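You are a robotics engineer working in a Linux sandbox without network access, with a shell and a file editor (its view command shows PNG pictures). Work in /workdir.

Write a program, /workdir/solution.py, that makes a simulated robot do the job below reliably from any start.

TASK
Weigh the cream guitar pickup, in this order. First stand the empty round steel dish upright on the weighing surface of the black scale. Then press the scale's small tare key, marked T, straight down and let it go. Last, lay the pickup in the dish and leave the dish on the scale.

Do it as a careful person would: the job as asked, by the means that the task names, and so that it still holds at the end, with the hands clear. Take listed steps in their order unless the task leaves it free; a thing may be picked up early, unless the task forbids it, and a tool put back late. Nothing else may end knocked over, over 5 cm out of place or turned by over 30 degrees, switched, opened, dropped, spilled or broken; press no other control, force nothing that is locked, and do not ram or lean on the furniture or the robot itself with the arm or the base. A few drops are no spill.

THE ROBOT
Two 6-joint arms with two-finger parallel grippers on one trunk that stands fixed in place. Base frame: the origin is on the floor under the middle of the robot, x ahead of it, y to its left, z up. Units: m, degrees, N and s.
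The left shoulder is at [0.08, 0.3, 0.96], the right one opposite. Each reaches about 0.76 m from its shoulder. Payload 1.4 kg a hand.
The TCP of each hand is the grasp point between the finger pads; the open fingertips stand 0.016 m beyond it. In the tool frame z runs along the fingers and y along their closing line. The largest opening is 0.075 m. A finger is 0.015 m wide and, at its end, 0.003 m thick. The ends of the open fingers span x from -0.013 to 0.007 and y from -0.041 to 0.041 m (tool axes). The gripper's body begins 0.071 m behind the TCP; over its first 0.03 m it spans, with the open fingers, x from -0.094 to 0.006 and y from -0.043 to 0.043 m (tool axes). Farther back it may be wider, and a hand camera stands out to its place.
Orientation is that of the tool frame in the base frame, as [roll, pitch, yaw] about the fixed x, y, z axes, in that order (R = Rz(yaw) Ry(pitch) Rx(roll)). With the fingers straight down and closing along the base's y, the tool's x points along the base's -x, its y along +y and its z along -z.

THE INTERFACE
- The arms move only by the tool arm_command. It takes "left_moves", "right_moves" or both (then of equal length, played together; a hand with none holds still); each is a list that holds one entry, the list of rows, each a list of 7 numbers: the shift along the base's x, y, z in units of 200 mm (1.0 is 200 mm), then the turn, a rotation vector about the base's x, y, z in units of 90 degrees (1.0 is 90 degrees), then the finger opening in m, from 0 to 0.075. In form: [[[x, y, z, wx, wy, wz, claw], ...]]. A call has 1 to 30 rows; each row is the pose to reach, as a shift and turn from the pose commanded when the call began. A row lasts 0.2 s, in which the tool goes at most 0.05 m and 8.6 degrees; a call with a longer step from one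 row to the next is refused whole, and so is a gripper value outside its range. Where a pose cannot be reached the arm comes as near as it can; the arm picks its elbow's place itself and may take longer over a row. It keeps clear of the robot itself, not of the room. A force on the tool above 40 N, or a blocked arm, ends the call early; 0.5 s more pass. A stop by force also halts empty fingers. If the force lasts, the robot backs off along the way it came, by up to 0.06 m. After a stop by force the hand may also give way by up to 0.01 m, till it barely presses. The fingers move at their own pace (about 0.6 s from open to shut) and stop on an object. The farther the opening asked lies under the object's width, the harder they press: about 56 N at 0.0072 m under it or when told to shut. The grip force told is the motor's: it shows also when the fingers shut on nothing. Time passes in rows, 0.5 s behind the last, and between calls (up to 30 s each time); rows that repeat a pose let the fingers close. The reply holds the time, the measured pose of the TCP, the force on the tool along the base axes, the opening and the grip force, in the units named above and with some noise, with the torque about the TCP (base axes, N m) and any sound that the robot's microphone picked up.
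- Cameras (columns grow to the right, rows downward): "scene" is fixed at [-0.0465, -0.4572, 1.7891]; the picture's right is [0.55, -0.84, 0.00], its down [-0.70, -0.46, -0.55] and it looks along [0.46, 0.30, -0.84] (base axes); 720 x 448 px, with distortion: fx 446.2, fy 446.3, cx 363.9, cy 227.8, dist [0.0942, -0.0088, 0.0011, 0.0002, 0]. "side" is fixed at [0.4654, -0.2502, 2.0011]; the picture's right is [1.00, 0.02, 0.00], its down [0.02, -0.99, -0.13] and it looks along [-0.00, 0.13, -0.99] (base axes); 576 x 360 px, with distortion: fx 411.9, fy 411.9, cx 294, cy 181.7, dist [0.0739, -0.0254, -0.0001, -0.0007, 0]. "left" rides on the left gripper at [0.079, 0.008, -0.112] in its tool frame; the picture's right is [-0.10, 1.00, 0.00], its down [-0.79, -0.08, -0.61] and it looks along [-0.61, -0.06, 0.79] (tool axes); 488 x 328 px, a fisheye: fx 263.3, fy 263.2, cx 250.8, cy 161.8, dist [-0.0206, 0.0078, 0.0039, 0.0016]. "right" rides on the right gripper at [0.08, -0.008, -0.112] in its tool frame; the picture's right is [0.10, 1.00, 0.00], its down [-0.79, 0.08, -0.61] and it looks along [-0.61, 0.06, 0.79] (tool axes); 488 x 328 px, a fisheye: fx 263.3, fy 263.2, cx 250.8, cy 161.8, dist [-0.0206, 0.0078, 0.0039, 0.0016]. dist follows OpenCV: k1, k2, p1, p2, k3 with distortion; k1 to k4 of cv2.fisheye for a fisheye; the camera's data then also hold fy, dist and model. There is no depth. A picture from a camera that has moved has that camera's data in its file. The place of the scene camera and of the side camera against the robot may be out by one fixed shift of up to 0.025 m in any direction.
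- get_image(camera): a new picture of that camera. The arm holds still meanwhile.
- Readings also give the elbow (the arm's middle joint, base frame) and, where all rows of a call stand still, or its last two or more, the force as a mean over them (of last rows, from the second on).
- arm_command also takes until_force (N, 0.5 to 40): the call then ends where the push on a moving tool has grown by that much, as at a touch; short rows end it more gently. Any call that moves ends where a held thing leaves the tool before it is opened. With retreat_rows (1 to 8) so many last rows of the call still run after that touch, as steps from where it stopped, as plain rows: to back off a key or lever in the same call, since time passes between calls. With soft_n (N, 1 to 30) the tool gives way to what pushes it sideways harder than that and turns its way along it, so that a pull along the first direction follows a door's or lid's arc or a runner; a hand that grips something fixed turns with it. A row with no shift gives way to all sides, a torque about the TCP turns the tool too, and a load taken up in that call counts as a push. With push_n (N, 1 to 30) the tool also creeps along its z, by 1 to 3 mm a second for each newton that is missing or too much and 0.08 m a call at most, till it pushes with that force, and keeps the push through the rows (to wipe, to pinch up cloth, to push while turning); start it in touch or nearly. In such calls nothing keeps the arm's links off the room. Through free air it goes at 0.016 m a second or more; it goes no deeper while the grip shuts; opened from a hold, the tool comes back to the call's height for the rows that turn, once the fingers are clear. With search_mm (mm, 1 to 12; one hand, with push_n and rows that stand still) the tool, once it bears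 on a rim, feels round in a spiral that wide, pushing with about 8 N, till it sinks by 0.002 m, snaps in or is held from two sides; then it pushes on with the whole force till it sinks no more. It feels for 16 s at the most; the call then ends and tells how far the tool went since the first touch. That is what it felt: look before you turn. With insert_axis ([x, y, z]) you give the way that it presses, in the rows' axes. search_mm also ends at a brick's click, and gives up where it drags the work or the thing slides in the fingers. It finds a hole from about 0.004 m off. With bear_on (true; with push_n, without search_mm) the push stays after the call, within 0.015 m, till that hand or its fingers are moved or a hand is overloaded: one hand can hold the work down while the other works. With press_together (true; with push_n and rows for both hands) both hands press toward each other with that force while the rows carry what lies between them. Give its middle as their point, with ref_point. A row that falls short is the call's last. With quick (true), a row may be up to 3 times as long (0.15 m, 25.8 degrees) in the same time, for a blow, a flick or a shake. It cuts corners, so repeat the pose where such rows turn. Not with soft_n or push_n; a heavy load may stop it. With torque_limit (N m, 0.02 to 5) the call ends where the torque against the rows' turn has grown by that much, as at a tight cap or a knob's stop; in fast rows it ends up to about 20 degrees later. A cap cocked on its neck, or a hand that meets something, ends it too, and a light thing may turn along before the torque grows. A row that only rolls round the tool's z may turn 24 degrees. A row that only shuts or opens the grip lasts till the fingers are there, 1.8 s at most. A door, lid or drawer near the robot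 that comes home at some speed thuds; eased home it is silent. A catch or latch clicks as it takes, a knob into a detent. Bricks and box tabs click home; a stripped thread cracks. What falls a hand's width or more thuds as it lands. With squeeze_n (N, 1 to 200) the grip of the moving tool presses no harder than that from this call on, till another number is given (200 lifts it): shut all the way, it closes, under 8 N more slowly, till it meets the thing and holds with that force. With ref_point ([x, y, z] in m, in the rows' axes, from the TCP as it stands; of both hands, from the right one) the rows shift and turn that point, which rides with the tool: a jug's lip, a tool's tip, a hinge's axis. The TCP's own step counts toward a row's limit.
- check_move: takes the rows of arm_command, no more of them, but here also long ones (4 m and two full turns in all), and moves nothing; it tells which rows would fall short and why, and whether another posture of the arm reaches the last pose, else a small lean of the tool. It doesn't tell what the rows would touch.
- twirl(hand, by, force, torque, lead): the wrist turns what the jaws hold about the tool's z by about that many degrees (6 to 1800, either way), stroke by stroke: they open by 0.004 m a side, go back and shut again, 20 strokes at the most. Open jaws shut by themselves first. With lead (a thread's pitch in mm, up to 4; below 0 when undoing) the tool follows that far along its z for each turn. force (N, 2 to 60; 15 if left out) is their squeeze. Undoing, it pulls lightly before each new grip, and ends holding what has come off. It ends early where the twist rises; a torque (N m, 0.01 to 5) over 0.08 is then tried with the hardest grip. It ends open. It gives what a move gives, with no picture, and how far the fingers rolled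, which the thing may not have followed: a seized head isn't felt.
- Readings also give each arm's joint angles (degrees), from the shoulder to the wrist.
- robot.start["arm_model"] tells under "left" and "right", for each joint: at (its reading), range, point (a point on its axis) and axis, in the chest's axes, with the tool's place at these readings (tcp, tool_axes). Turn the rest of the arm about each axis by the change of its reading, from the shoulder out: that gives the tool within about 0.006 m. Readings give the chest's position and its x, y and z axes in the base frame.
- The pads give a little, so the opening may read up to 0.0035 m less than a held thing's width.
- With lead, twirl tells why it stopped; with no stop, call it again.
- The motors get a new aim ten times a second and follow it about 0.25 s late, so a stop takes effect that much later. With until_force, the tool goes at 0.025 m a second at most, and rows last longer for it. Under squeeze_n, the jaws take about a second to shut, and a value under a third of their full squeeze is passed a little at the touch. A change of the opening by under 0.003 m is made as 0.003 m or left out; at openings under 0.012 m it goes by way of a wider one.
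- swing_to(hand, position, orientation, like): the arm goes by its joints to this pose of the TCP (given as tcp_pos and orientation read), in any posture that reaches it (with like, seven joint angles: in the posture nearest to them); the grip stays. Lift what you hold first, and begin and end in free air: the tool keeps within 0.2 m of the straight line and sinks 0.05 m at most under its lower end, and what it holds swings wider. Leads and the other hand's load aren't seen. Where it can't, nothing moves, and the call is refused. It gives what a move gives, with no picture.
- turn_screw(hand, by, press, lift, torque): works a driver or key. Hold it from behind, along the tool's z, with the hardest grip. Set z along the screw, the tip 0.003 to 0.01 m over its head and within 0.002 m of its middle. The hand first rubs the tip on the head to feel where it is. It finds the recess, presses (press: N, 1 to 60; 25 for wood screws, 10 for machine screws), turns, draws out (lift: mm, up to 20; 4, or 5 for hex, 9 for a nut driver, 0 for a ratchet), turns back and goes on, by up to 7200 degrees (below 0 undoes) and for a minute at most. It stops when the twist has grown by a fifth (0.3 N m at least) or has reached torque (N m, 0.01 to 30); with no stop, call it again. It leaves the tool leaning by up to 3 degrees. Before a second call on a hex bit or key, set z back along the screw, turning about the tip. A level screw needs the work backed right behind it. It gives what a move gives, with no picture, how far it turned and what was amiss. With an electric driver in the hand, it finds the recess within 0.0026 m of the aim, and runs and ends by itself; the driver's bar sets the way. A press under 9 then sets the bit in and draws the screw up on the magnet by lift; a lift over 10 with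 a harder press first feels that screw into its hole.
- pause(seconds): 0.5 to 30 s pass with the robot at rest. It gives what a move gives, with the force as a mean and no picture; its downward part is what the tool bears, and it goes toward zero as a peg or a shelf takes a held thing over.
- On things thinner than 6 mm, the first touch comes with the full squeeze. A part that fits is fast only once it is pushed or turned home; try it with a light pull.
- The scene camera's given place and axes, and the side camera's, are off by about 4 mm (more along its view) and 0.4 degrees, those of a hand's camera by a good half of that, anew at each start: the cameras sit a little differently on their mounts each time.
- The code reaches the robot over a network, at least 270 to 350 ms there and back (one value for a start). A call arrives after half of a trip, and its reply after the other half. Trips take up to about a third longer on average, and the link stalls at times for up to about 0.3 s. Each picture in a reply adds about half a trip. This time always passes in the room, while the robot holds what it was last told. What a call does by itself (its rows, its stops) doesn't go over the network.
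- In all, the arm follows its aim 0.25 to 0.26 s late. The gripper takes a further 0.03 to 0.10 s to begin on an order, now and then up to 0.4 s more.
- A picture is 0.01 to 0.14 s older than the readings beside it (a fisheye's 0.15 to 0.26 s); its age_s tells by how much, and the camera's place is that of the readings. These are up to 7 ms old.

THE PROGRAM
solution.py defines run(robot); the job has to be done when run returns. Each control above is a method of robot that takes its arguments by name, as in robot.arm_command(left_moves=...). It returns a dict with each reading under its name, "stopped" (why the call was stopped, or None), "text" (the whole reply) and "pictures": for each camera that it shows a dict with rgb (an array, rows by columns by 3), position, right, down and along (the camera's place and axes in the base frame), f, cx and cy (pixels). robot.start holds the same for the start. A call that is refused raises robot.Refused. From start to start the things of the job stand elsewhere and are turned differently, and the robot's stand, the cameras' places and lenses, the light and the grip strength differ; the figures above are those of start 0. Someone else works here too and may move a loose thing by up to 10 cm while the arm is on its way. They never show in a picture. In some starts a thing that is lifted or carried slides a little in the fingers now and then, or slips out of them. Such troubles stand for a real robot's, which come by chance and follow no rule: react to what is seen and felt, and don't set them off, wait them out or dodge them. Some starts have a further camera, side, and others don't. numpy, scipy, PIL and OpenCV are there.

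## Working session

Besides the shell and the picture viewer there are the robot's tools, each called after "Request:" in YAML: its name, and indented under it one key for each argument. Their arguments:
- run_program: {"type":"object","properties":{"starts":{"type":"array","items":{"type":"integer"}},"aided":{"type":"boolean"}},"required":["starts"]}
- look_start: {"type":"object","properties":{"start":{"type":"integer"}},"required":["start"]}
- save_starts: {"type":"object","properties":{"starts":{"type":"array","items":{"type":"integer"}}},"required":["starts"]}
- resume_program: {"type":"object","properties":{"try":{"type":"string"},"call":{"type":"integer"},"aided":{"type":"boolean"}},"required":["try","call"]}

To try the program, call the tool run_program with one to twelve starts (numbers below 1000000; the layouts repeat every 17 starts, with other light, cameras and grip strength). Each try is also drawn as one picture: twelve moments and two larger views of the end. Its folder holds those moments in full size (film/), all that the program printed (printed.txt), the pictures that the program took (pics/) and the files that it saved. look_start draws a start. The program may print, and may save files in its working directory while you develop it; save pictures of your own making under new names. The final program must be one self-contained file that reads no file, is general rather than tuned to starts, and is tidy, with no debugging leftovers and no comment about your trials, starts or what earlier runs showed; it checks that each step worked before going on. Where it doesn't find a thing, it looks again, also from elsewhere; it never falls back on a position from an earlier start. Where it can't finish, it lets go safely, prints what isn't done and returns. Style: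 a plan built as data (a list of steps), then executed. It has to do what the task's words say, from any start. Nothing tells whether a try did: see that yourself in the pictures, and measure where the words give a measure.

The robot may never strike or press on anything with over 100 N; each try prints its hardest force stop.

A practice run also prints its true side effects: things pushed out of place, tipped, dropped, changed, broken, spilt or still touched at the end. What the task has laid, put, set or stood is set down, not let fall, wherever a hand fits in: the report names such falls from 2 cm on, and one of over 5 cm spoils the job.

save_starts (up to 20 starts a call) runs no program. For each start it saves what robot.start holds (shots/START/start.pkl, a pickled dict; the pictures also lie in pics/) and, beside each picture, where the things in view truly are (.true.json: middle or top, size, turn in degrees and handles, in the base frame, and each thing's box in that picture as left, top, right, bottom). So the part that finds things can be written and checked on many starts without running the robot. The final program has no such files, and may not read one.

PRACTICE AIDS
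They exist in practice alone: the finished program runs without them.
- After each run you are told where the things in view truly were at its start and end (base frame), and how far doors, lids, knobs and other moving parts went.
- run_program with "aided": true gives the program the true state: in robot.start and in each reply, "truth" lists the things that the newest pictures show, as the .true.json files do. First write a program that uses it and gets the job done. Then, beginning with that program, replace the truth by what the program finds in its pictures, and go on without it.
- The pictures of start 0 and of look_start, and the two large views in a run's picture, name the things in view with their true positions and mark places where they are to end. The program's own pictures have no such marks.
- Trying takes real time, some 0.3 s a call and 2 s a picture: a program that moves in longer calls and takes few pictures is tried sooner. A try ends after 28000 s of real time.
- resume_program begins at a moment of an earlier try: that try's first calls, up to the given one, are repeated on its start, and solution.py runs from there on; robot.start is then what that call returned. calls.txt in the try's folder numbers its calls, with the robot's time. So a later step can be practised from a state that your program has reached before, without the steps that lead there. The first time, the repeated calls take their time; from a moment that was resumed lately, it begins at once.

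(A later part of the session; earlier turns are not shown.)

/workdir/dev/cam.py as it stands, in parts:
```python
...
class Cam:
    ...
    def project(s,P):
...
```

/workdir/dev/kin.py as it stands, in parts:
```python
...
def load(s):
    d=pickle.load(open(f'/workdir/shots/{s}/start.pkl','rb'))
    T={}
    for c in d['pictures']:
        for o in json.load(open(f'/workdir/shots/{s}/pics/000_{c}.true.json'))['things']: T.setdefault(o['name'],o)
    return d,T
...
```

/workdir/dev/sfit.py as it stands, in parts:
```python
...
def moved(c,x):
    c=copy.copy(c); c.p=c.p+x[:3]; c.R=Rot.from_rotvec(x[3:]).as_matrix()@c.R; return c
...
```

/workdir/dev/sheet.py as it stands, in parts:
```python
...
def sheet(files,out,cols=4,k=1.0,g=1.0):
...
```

View /workdir/view/s.png

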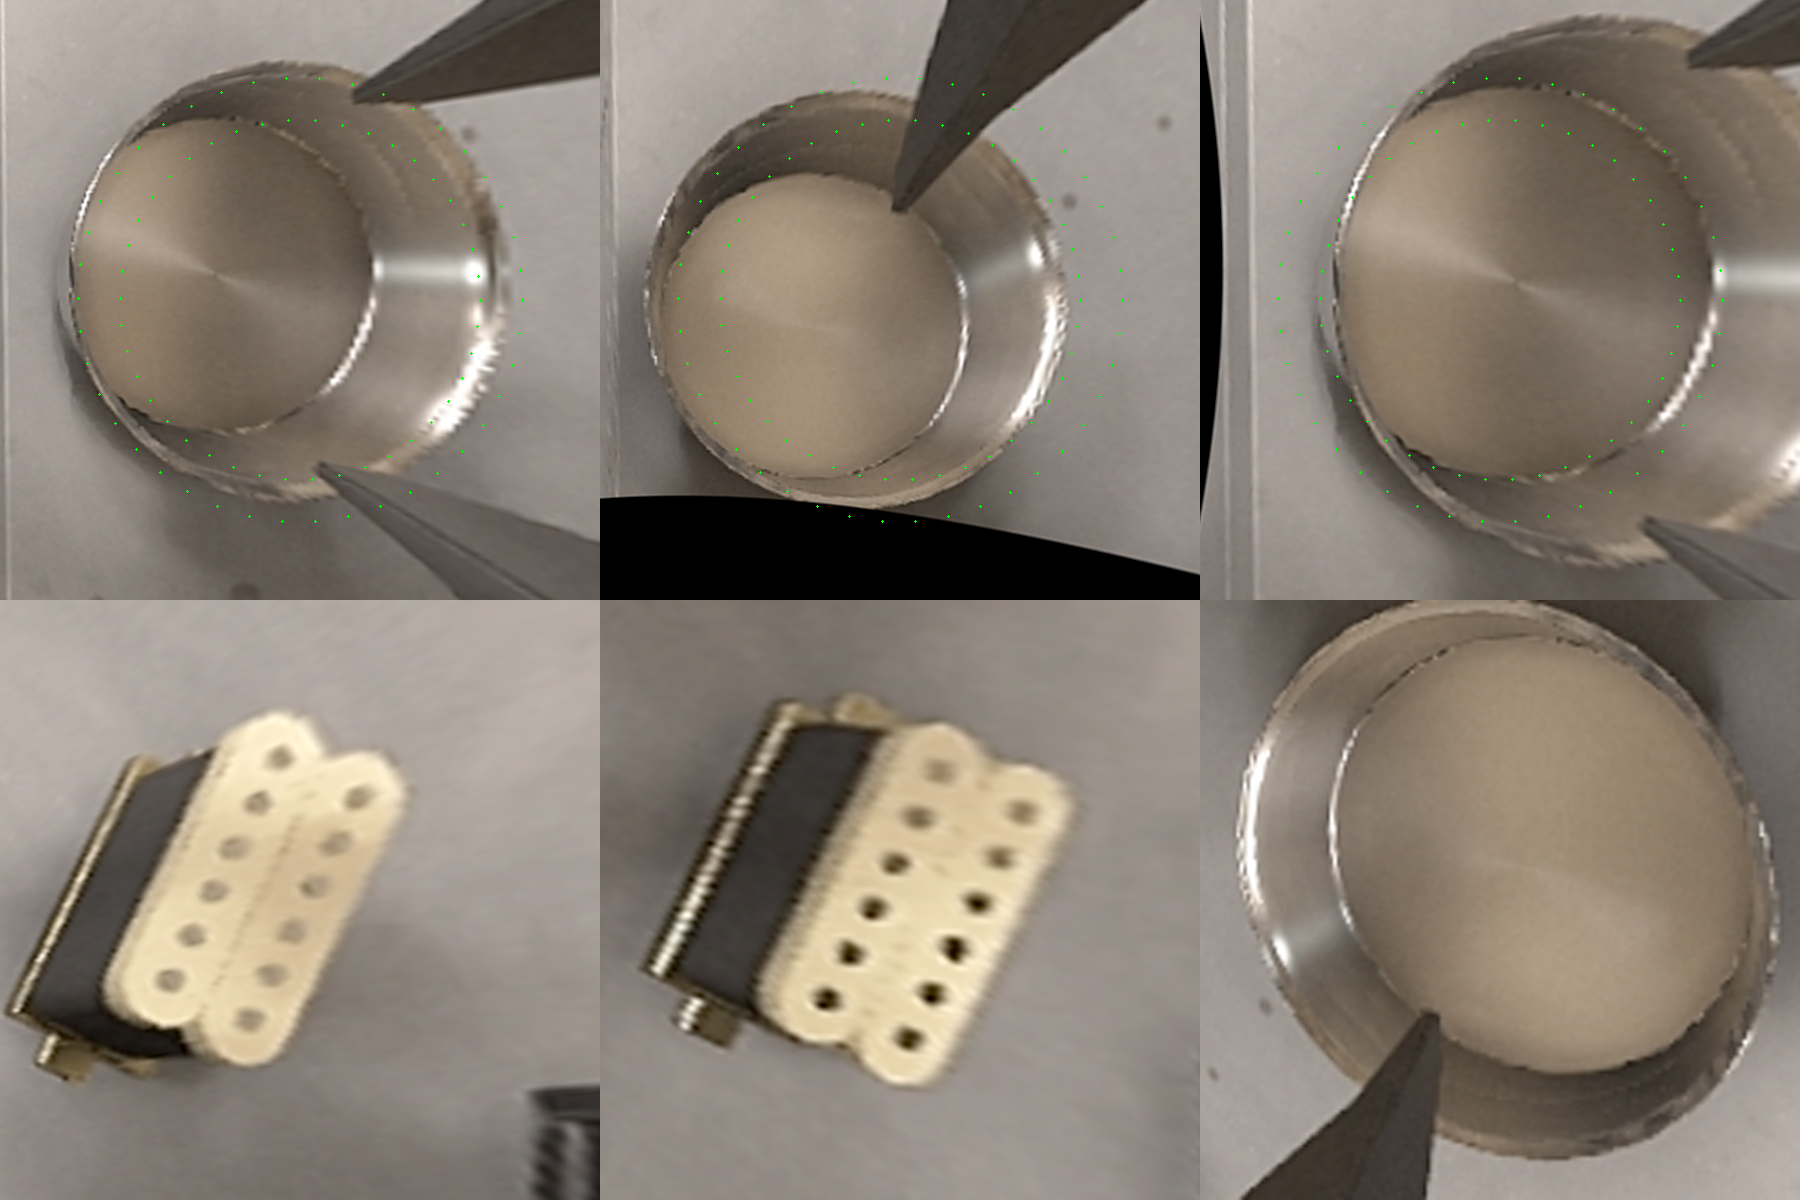

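Request:
save_starts:
  starts: [17,18,19,20,21,22,23,24,25,26,27,28,29,30,31,32,33,34,35,36]

```text
shots/17: start.pkl, pics/000_scene.true.json, pics/000_right.true.json, pics/000_left.true.json, pics/000_side.true.json
shots/18: start.pkl, pics/000_scene.true.json, pics/000_right.true.json, pics/000_left.true.json, pics/000_side.true.json
shots/19: start.pkl, pics/000_scene.true.json, pics/000_right.true.json, pics/000_left.true.json, pics/000_side.true.json
shots/20: start.pkl, pics/000_scene.true.json, pics/000_right.true.json, pics/000_left.true.json, pics/000_side.true.json
shots/21: start.pkl, pics/000_scene.true.json, pics/000_right.true.json, pics/000_left.true.json, pics/000_side.true.json
shots/22: start.pkl, pics/000_scene.true.json, pics/000_right.true.json, pics/000_left.true.json, pics/000_side.true.json
shots/23: start.pkl, pics/000_scene.true.json, pics/000_right.true.json, pics/000_left.true.json, pics/000_side.true.json
shots/24: start.pkl, pics/000_scene.true.json, pics/000_right.true.json, pics/000_left.true.json, pics/000_side.true.json
shots/25: start.pkl, pics/000_scene.true.json, pics/000_right.true.json, pics/000_left.true.json, pics/000_side.true.json
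shots/26: start.pkl, pics/000_scene.true.json, pics/000_right.true.json, pics/000_left.true.json, pics/000_side.true.json
shots/27: start.pkl, pics/000_scene.true.json, pics/000_right.true.json, pics/000_left.true.json, pics/000_side.true.json
shots/28: start.pkl, pics/000_scene.true.json, pics/000_right.true.json, pics/000_left.true.json, pics/000_side.true.json
shots/29: start.pkl, pics/000_scene.true.json, pics/000_right.true.json, pics/000_left.true.json, pics/000_side.true.json
shots/30: start.pkl, pics/000_scene.true.json, pics/000_right.true.json, pics/000_left.true.json, pics/000_side.true.json
shots/31: start.pkl, pics/000_scene.true.json, pics/000_right.true.json, pics/000_left.true.json, pics/000_side.true.json
shots/32: start.pkl, pics/000_scene.true.json, pics/000_right.true.json, pics/000_left.true.json, pics/000_side.true.json
shots/33: start.pkl, pics/000_scene.true.json, pics/000_right.true.json, pics/000_left.true.json, pics/000_side.true.json
shots/34: start.pkl, pics/000_scene.true.json, pics/000_right.true.json, pics/000_left.true.json, pics/000_side.true.json
shots/35: start.pkl, pics/000_scene.true.json, pics/000_right.true.json, pics/000_left.true.json, pics/000_side.true.json
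start 36: the simulator could not run this start; take another
```

Request:
save_starts:
  starts: [37,38,39,40,41,42,43,44,45,46,47,48,49,50,51,52,53,54,55,56]

```text
shots/37: start.pkl, pics/000_scene.true.json, pics/000_right.true.json, pics/000_left.true.json, pics/000_side.true.json
shots/38: start.pkl, pics/000_scene.true.json, pics/000_right.true.json, pics/000_left.true.json, pics/000_side.true.json
shots/39: start.pkl, pics/000_scene.true.json, pics/000_right.true.json, pics/000_left.true.json, pics/000_side.true.json
shots/40: start.pkl, pics/000_scene.true.json, pics/000_right.true.json, pics/000_left.true.json, pics/000_side.true.json
shots/41: start.pkl, pics/000_scene.true.json, pics/000_right.true.json, pics/000_left.true.json, pics/000_side.true.json
shots/42: start.pkl, pics/000_scene.true.json, pics/000_right.true.json, pics/000_left.true.json, pics/000_side.true.json
shots/43: start.pkl, pics/000_scene.true.json, pics/000_right.true.json, pics/000_left.true.json, pics/000_side.true.json
shots/44: start.pkl, pics/000_scene.true.json, pics/000_right.true.json, pics/000_left.true.json, pics/000_side.true.json
shots/45: start.pkl, pics/000_scene.true.json, pics/000_right.true.json, pics/000_left.true.json, pics/000_side.true.json
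shots/46: start.pkl, pics/000_scene.true.json, pics/000_right.true.json, pics/000_left.true.json, pics/000_side.true.json
shots/47: start.pkl, pics/000_scene.true.json, pics/000_right.true.json, pics/000_left.true.json, pics/000_side.true.json
shots/48: start.pkl, pics/000_scene.true.json, pics/000_right.true.json, pics/000_left.true.json, pics/000_side.true.json
shots/49: start.pkl, pics/000_scene.true.json, pics/000_right.true.json, pics/000_left.true.json, pics/000_side.true.json
shots/50: start.pkl, pics/000_scene.true.json, pics/000_right.true.json, pics/000_left.true.json, pics/000_side.true.json
shots/51: start.pkl, pics/000_scene.true.json, pics/000_right.true.json, pics/000_left.true.json, pics/000_side.true.json
shots/52: start.pkl, pics/000_scene.true.json, pics/000_right.true.json, pics/000_left.true.json, pics/000_side.true.json
shots/53: start.pkl, pics/000_scene.true.json, pics/000_right.true.json, pics/000_left.true.json, pics/000_side.true.json
shots/54: start.pkl, pics/000_scene.true.json, pics/000_right.true.json, pics/000_left.true.json, pics/000_side.true.json
shots/55: start.pkl, pics/000_scene.true.json, pics/000_right.true.json, pics/000_left.true.json, pics/000_side.true.json
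shots/56: start.pkl, pics/000_scene.true.json, pics/000_right.true.json, pics/000_left.true.json, pics/000_side.true.json
```

```bash
cd /workdir/dev && cat > fing.py <<'EOF'
from sfit import *
np.set_printoptions(linewidth=200,suppress=True,precision=4)
M=Rot.from_matrix(np.array([[0.0976,0.9952,-0.0003],[-0.787,0.077,-0.6122],[-0.6093,0.06,0.7907]]).T).as_matrix(); c0=np.array([.07945,-.0078,-.1121])
def model(m,gap=.075):
    y0,y1,y2,x3,x4=m; P=[];T=[];N=[]
    for s in (-1,1):
        V=np.array([[.007,y0,.016],[.007,y1,-.015],[.007,y2,-.057],[x3,0,.016],[x4,0,-.045]]); V[:,1]=s*(V[:,1]+gap/2)
        for a,b,ts,o in ((0,1,np.linspace(.15,.85,6),s),(1,2,np.linspace(.1,.8,6),s),(3,4,np.linspace(.1,.7,8),-s)):
            for t in ts: P.append(V[a]+t*(V[b]-V[a])); T.append(V[b]-V[a]); N.append([0,o,0])
        for dy in (.001,.002): P.append([.007,s*(gap/2+dy),.016]); T.append([0,.01,0]); N.append([0,0,1])
    return np.array(P),np.array(T),np.array(N,float)
def meas(c,G,P,T,N,W):
    uv=c.project(P); t=c.project(P+1e-2*T)-uv; t/=np.linalg.norm(t,axis=1)[:,None]
    n=np.c_[-t[:,1],t[:,0]]; n*=np.sign(((c.project(P+1e-3*N)-uv)*n).sum(1))[:,None]
    s=np.arange(-W,W+.01,.25); S=uv[:,None]+s[None,:,None]*n[:,None]
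    pr=sum(map_coordinates(G,[(S+k*t[:,None])[...,1],(S+k*t[:,None])[...,0]],order=1,mode='nearest') for k in (-1,0,1))/3
    g=cv2.GaussianBlur(np.gradient(pr,axis=1)*4,(0,0),2,sigmaY=.01); i=g.argmax(1)
    return uv+s[i][:,None]*n,n,(g.max(1)>4)&(i>0)&(i<len(s)-1)
cs=[]
import glob
for s in range(57):
    try: d=pickle.load(open(f'../shots/{s}/start.pkl','rb'))
    except Exception: continue
    c=Cam(d['pictures']['right']); c.p=c0; c.R=M; cs.append((c,cv2.GaussianBlur(c.rgb.astype(np.float32).mean(2),(0,0),.6)))
print(len(cs),{tuple(c.f)+tuple(c.c) for c,_ in cs})
m=np.array([.003,.007,.0215,-.0045,-.06]); X=np.zeros((len(cs),6)); sig=np.array([.0015]*3+[.004]*3)
for W in (7,5,3,2,2):
    P,T,N=model(m); E=[meas(moved(c,x),G,P,T,N,W) for (c,G),x in zip(cs,X)]
    r=lambda P,i,x:((moved(cs[i][0],x).project(P)-E[i][0])*E[i][1]).sum(1)[E[i][2]]
    for rep in range(3):
        P=model(m)[0]
        X=np.array([least_squares(lambda x:np.r_[r(P,i,x)/.5,x/sig],X[i],loss='soft_l1',x_scale=sig).x for i in range(len(cs))])
        mean=X.mean(0); X-=mean
        m=least_squares(lambda m:np.concatenate([r(model(m)[0],i,X[i]) for i in range(len(cs))]),m,loss='cauchy',f_scale=.5,x_scale=.001).x
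    P=model(m)[0]; rr=np.concatenate([r(P,i,X[i]) for i in range(len(cs))])
    print(m,'mean',mean*1e3,'sd',X.std(0)*1e3,'res',np.median(np.abs(rr)),len(rr)/len(cs))
R=np.array([np.where(E[i][2],((moved(cs[i][0],X[i]).project(P)-E[i][0])*E[i][1]).sum(1),np.nan) for i in range(len(cs))]); print(np.round(np.nanmedian(R,0),1))
print([('side' in pickle.load(open(f'../shots/{s}/start.pkl','rb'))['pictures'])*1 for s in range(57)])
EOF
python3 fing.py
```

```text
56 {(np.float64(263.3), np.float64(263.2), np.float64(250.8), np.float64(161.8))}
[ 0.0009  0.0071  0.0249 -0.0103 -0.0511] mean [-1.5387  0.4117  1.9897  0.2832  4.1888 -3.1014] sd [1.9444 1.0071 2.8279 4.4191 3.4351 3.2741] res 0.30962419068339886 27.732142857142858
[ 0.0007  0.007   0.0253 -0.01   -0.0518] mean [-1.5944  0.4233  2.3644 -0.1059  3.1925 -3.0208] sd [1.8653 1.0904 2.9493 3.5314 3.9612 3.4915] res 0.33759244812858424 30.857142857142858
[ 0.0008  0.007   0.0254 -0.0099 -0.052 ] mean [-1.4306  0.3956  2.0771  0.17    3.0746 -2.6724] sd [1.8971 1.0323 3.1065 3.4669 3.1238 2.6501] res 0.2798843780502255 28.321428571428573
[ 0.0008  0.0069  0.0252 -0.0099 -0.0521] mean [-0.4248  0.2759  0.4343  1.122   0.9416 -0.3791] sd [1.6494 1.1378 2.1559 2.025  2.0116 1.2381] res 0.17856400814582526 20.982142857142858
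[ 0.0008  0.0069  0.0252 -0.0099 -0.052 ] mean [-0.2887  0.201   0.2905  0.8195  0.6492 -0.2504] sd [1.6863 1.1807 2.1351 2.1168 2.033  1.361 ] res 0.2107677921157063 21.732142857142858
[-0.  -0.5 -0.3 -0.3 -0.1 -0.7 -0.3 -1.1 -0.9 -0.7 -0.8 -0.7  0.2  0.5  0.2  0.2  0.1  0.6  0.5  0.9  0.6  0.5 -0.1 -0.   0.   0.1  0.3  0.3 -0.3 -0.2 -0.1  0.   0.2  0.2  0.3 -0.  -0.2 -0.  -0.1
  0.   0.   0.   1.1  1.1]Traceback (most recent call last):
  File "/workdir/dev/fing.py", line 38, in <module>
    print([('side' in pickle.load(open(f'../shots/{s}/start.pkl','rb'))['pictures'])*1 for s in range(57)])
                                  ~~~~^^^^^^^^^^^^^^^^^^^^^^^^^^^^^^^^
FileNotFoundError: [Errno 2] No such file or directory: '../shots/36/start.pkl'
```

```bash
cd /workdir/dev && python3 - <<'EOF'
src=open('fing.py').read()
head=src[:src.index('m=np.array([.003')]
head=head.replace("y0,y1,y2,x3,x4=m;","y0,y1,y2,x3,x4,zt,z1=m;").replace("[[.007,y0,.016],[.007,y1,-.015]","[[.007,y0,zt],[.007,y1,z1]").replace("[x3,0,.016]","[x3,0,zt]").replace("s*(gap/2+dy),.016]","s*(gap/2+dy),zt]").replace("(.001,.002)","(.0007,.0015)")
tail='''
from scipy.sparse import lil_matrix
m=np.array([.002,.007,.024,-.007,-.055,.016,-.015]); n=len(cs); X=np.zeros((n,6)); sig=np.array([.0015]*3+[.003]*3)
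for W in (8,6,4,3,2):
    P,T,N=model(m); E=[meas(moved(c,x),G,P,T,N,W) for (c,G),x in zip(cs,X)]; k=len(P)
    def r(P,i,x): return ((moved(cs[i][0],x).project(P)-E[i][0])*E[i][1]).sum(1)*E[i][2]
    def f(v):
        P=model(v[:7])[0]; X=v[7:].reshape(n,6); o=[]
        for i in range(n):
            e=r(P,i,X[i])/.5; o.append(np.r_[np.sign(e)*np.sqrt(np.log1p(e*e)),X[i]/sig])
        return np.concatenate(o)
    S=lil_matrix((n*(k+6),7+6*n)); S[:,:7]=1
    for i in range(n): S[i*(k+6):(i+1)*(k+6),7+6*i:13+6*i]=1
    v=least_squares(f,np.r_[m,X.ravel()],jac_sparsity=S,x_scale=np.r_[[.001]*7,np.tile(sig,n)],diff_step=None,max_nfev=40).x; m=v[:7]; X=v[7:].reshape(n,6)
    P=model(m)[0]; R=np.array([np.where(E[i][2],r(P,i,X[i]),np.nan) for i in range(n)])
    print(m,'mean',X.mean(0)*1e3,'sd',X.std(0)*1e3,'res',np.nanmedian(np.abs(R)),np.isfinite(R).sum()/n)
print(np.round(np.nanmedian(R,0),1))
ims=[]
for i in (0,5,13,20,33,41):
    im=cv2.resize((255*(cs[i][0].rgb[100:260,70:420,::-1]/255.)**.5).astype(np.uint8),None,fx=2.5,fy=2.5,interpolation=cv2.INTER_CUBIC)
    for u in moved(cs[i][0],X[i]).project(P): cv2.circle(im,(int((u[0]-69.5)*2.5),int((u[1]-99.5)*2.5)),1,(0,255,0),-1)
    ims.append(im)
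sheet(ims,'../view/s.png',2)
'''
open('fing2.py','w').write(head+tail)
EOF
time python3 fing2.py
```

```text
56 {(np.float64(263.3), np.float64(263.2), np.float64(250.8), np.float64(161.8))}
[ 0.0022  0.0071  0.0252 -0.0084 -0.0478  0.0131 -0.0129] mean [-0.3217  0.8813  0.0133 -1.2601 -0.0419 -0.0402] sd [1.888  1.0808 1.841  1.3346 1.2573 0.9874] res 0.14660073593981443 30.714285714285715
[ 0.0023  0.007   0.0253 -0.0078 -0.0481  0.0135 -0.0125] mean [-0.2459  0.9027  0.0018 -1.5148  0.0062  0.0848] sd [1.8632 1.1106 1.7888 1.3608 1.1992 1.0125] res 0.134301399735907 31.607142857142858
[ 0.0023  0.007   0.0253 -0.0077 -0.0482  0.0135 -0.0124] mean [-0.2532  0.9082  0.0002 -1.4958  0.0018  0.0702] sd [1.8676 1.1147 1.7638 1.342  1.2003 0.9942] res 0.10934972836168887 31.107142857142858
[ 0.0023  0.007   0.0253 -0.0077 -0.0481  0.0135 -0.0125] mean [-0.2526  0.9097  0.0007 -1.5332  0.0048  0.0749] sd [1.8769 1.1125 1.7821 1.3195 1.1903 0.9817] res 0.17406405495167637 31.035714285714285
[ 0.0023  0.0069  0.0253 -0.0077 -0.0481  0.0134 -0.0124] mean [-0.2711  0.9161  0.0006 -1.5614 -0.0029  0.0829] sd [1.8732 1.1087 1.7645 1.2305 1.1961 0.9651] res 0.08986547763799807 30.857142857142858
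[-0.1  0.  -0.1 -0.2 -0.2 -0.3 -0.   0.   0.   0.   0.   0.3 -0.3 -0.5 -0.8 -0.  -0.2 -0.   0.   0.4  0.1 -0.1  0.   0.   0.   0.   0.   0.   0.   0.  -0.  -0.  -0.2 -0.2  0.3 -0.  -0.2 -0.  -0.
 -0.  -0.   0.   0.  -0. ]
real	0m8.146s
user	0m8.078s
sys	0m0.228s
```

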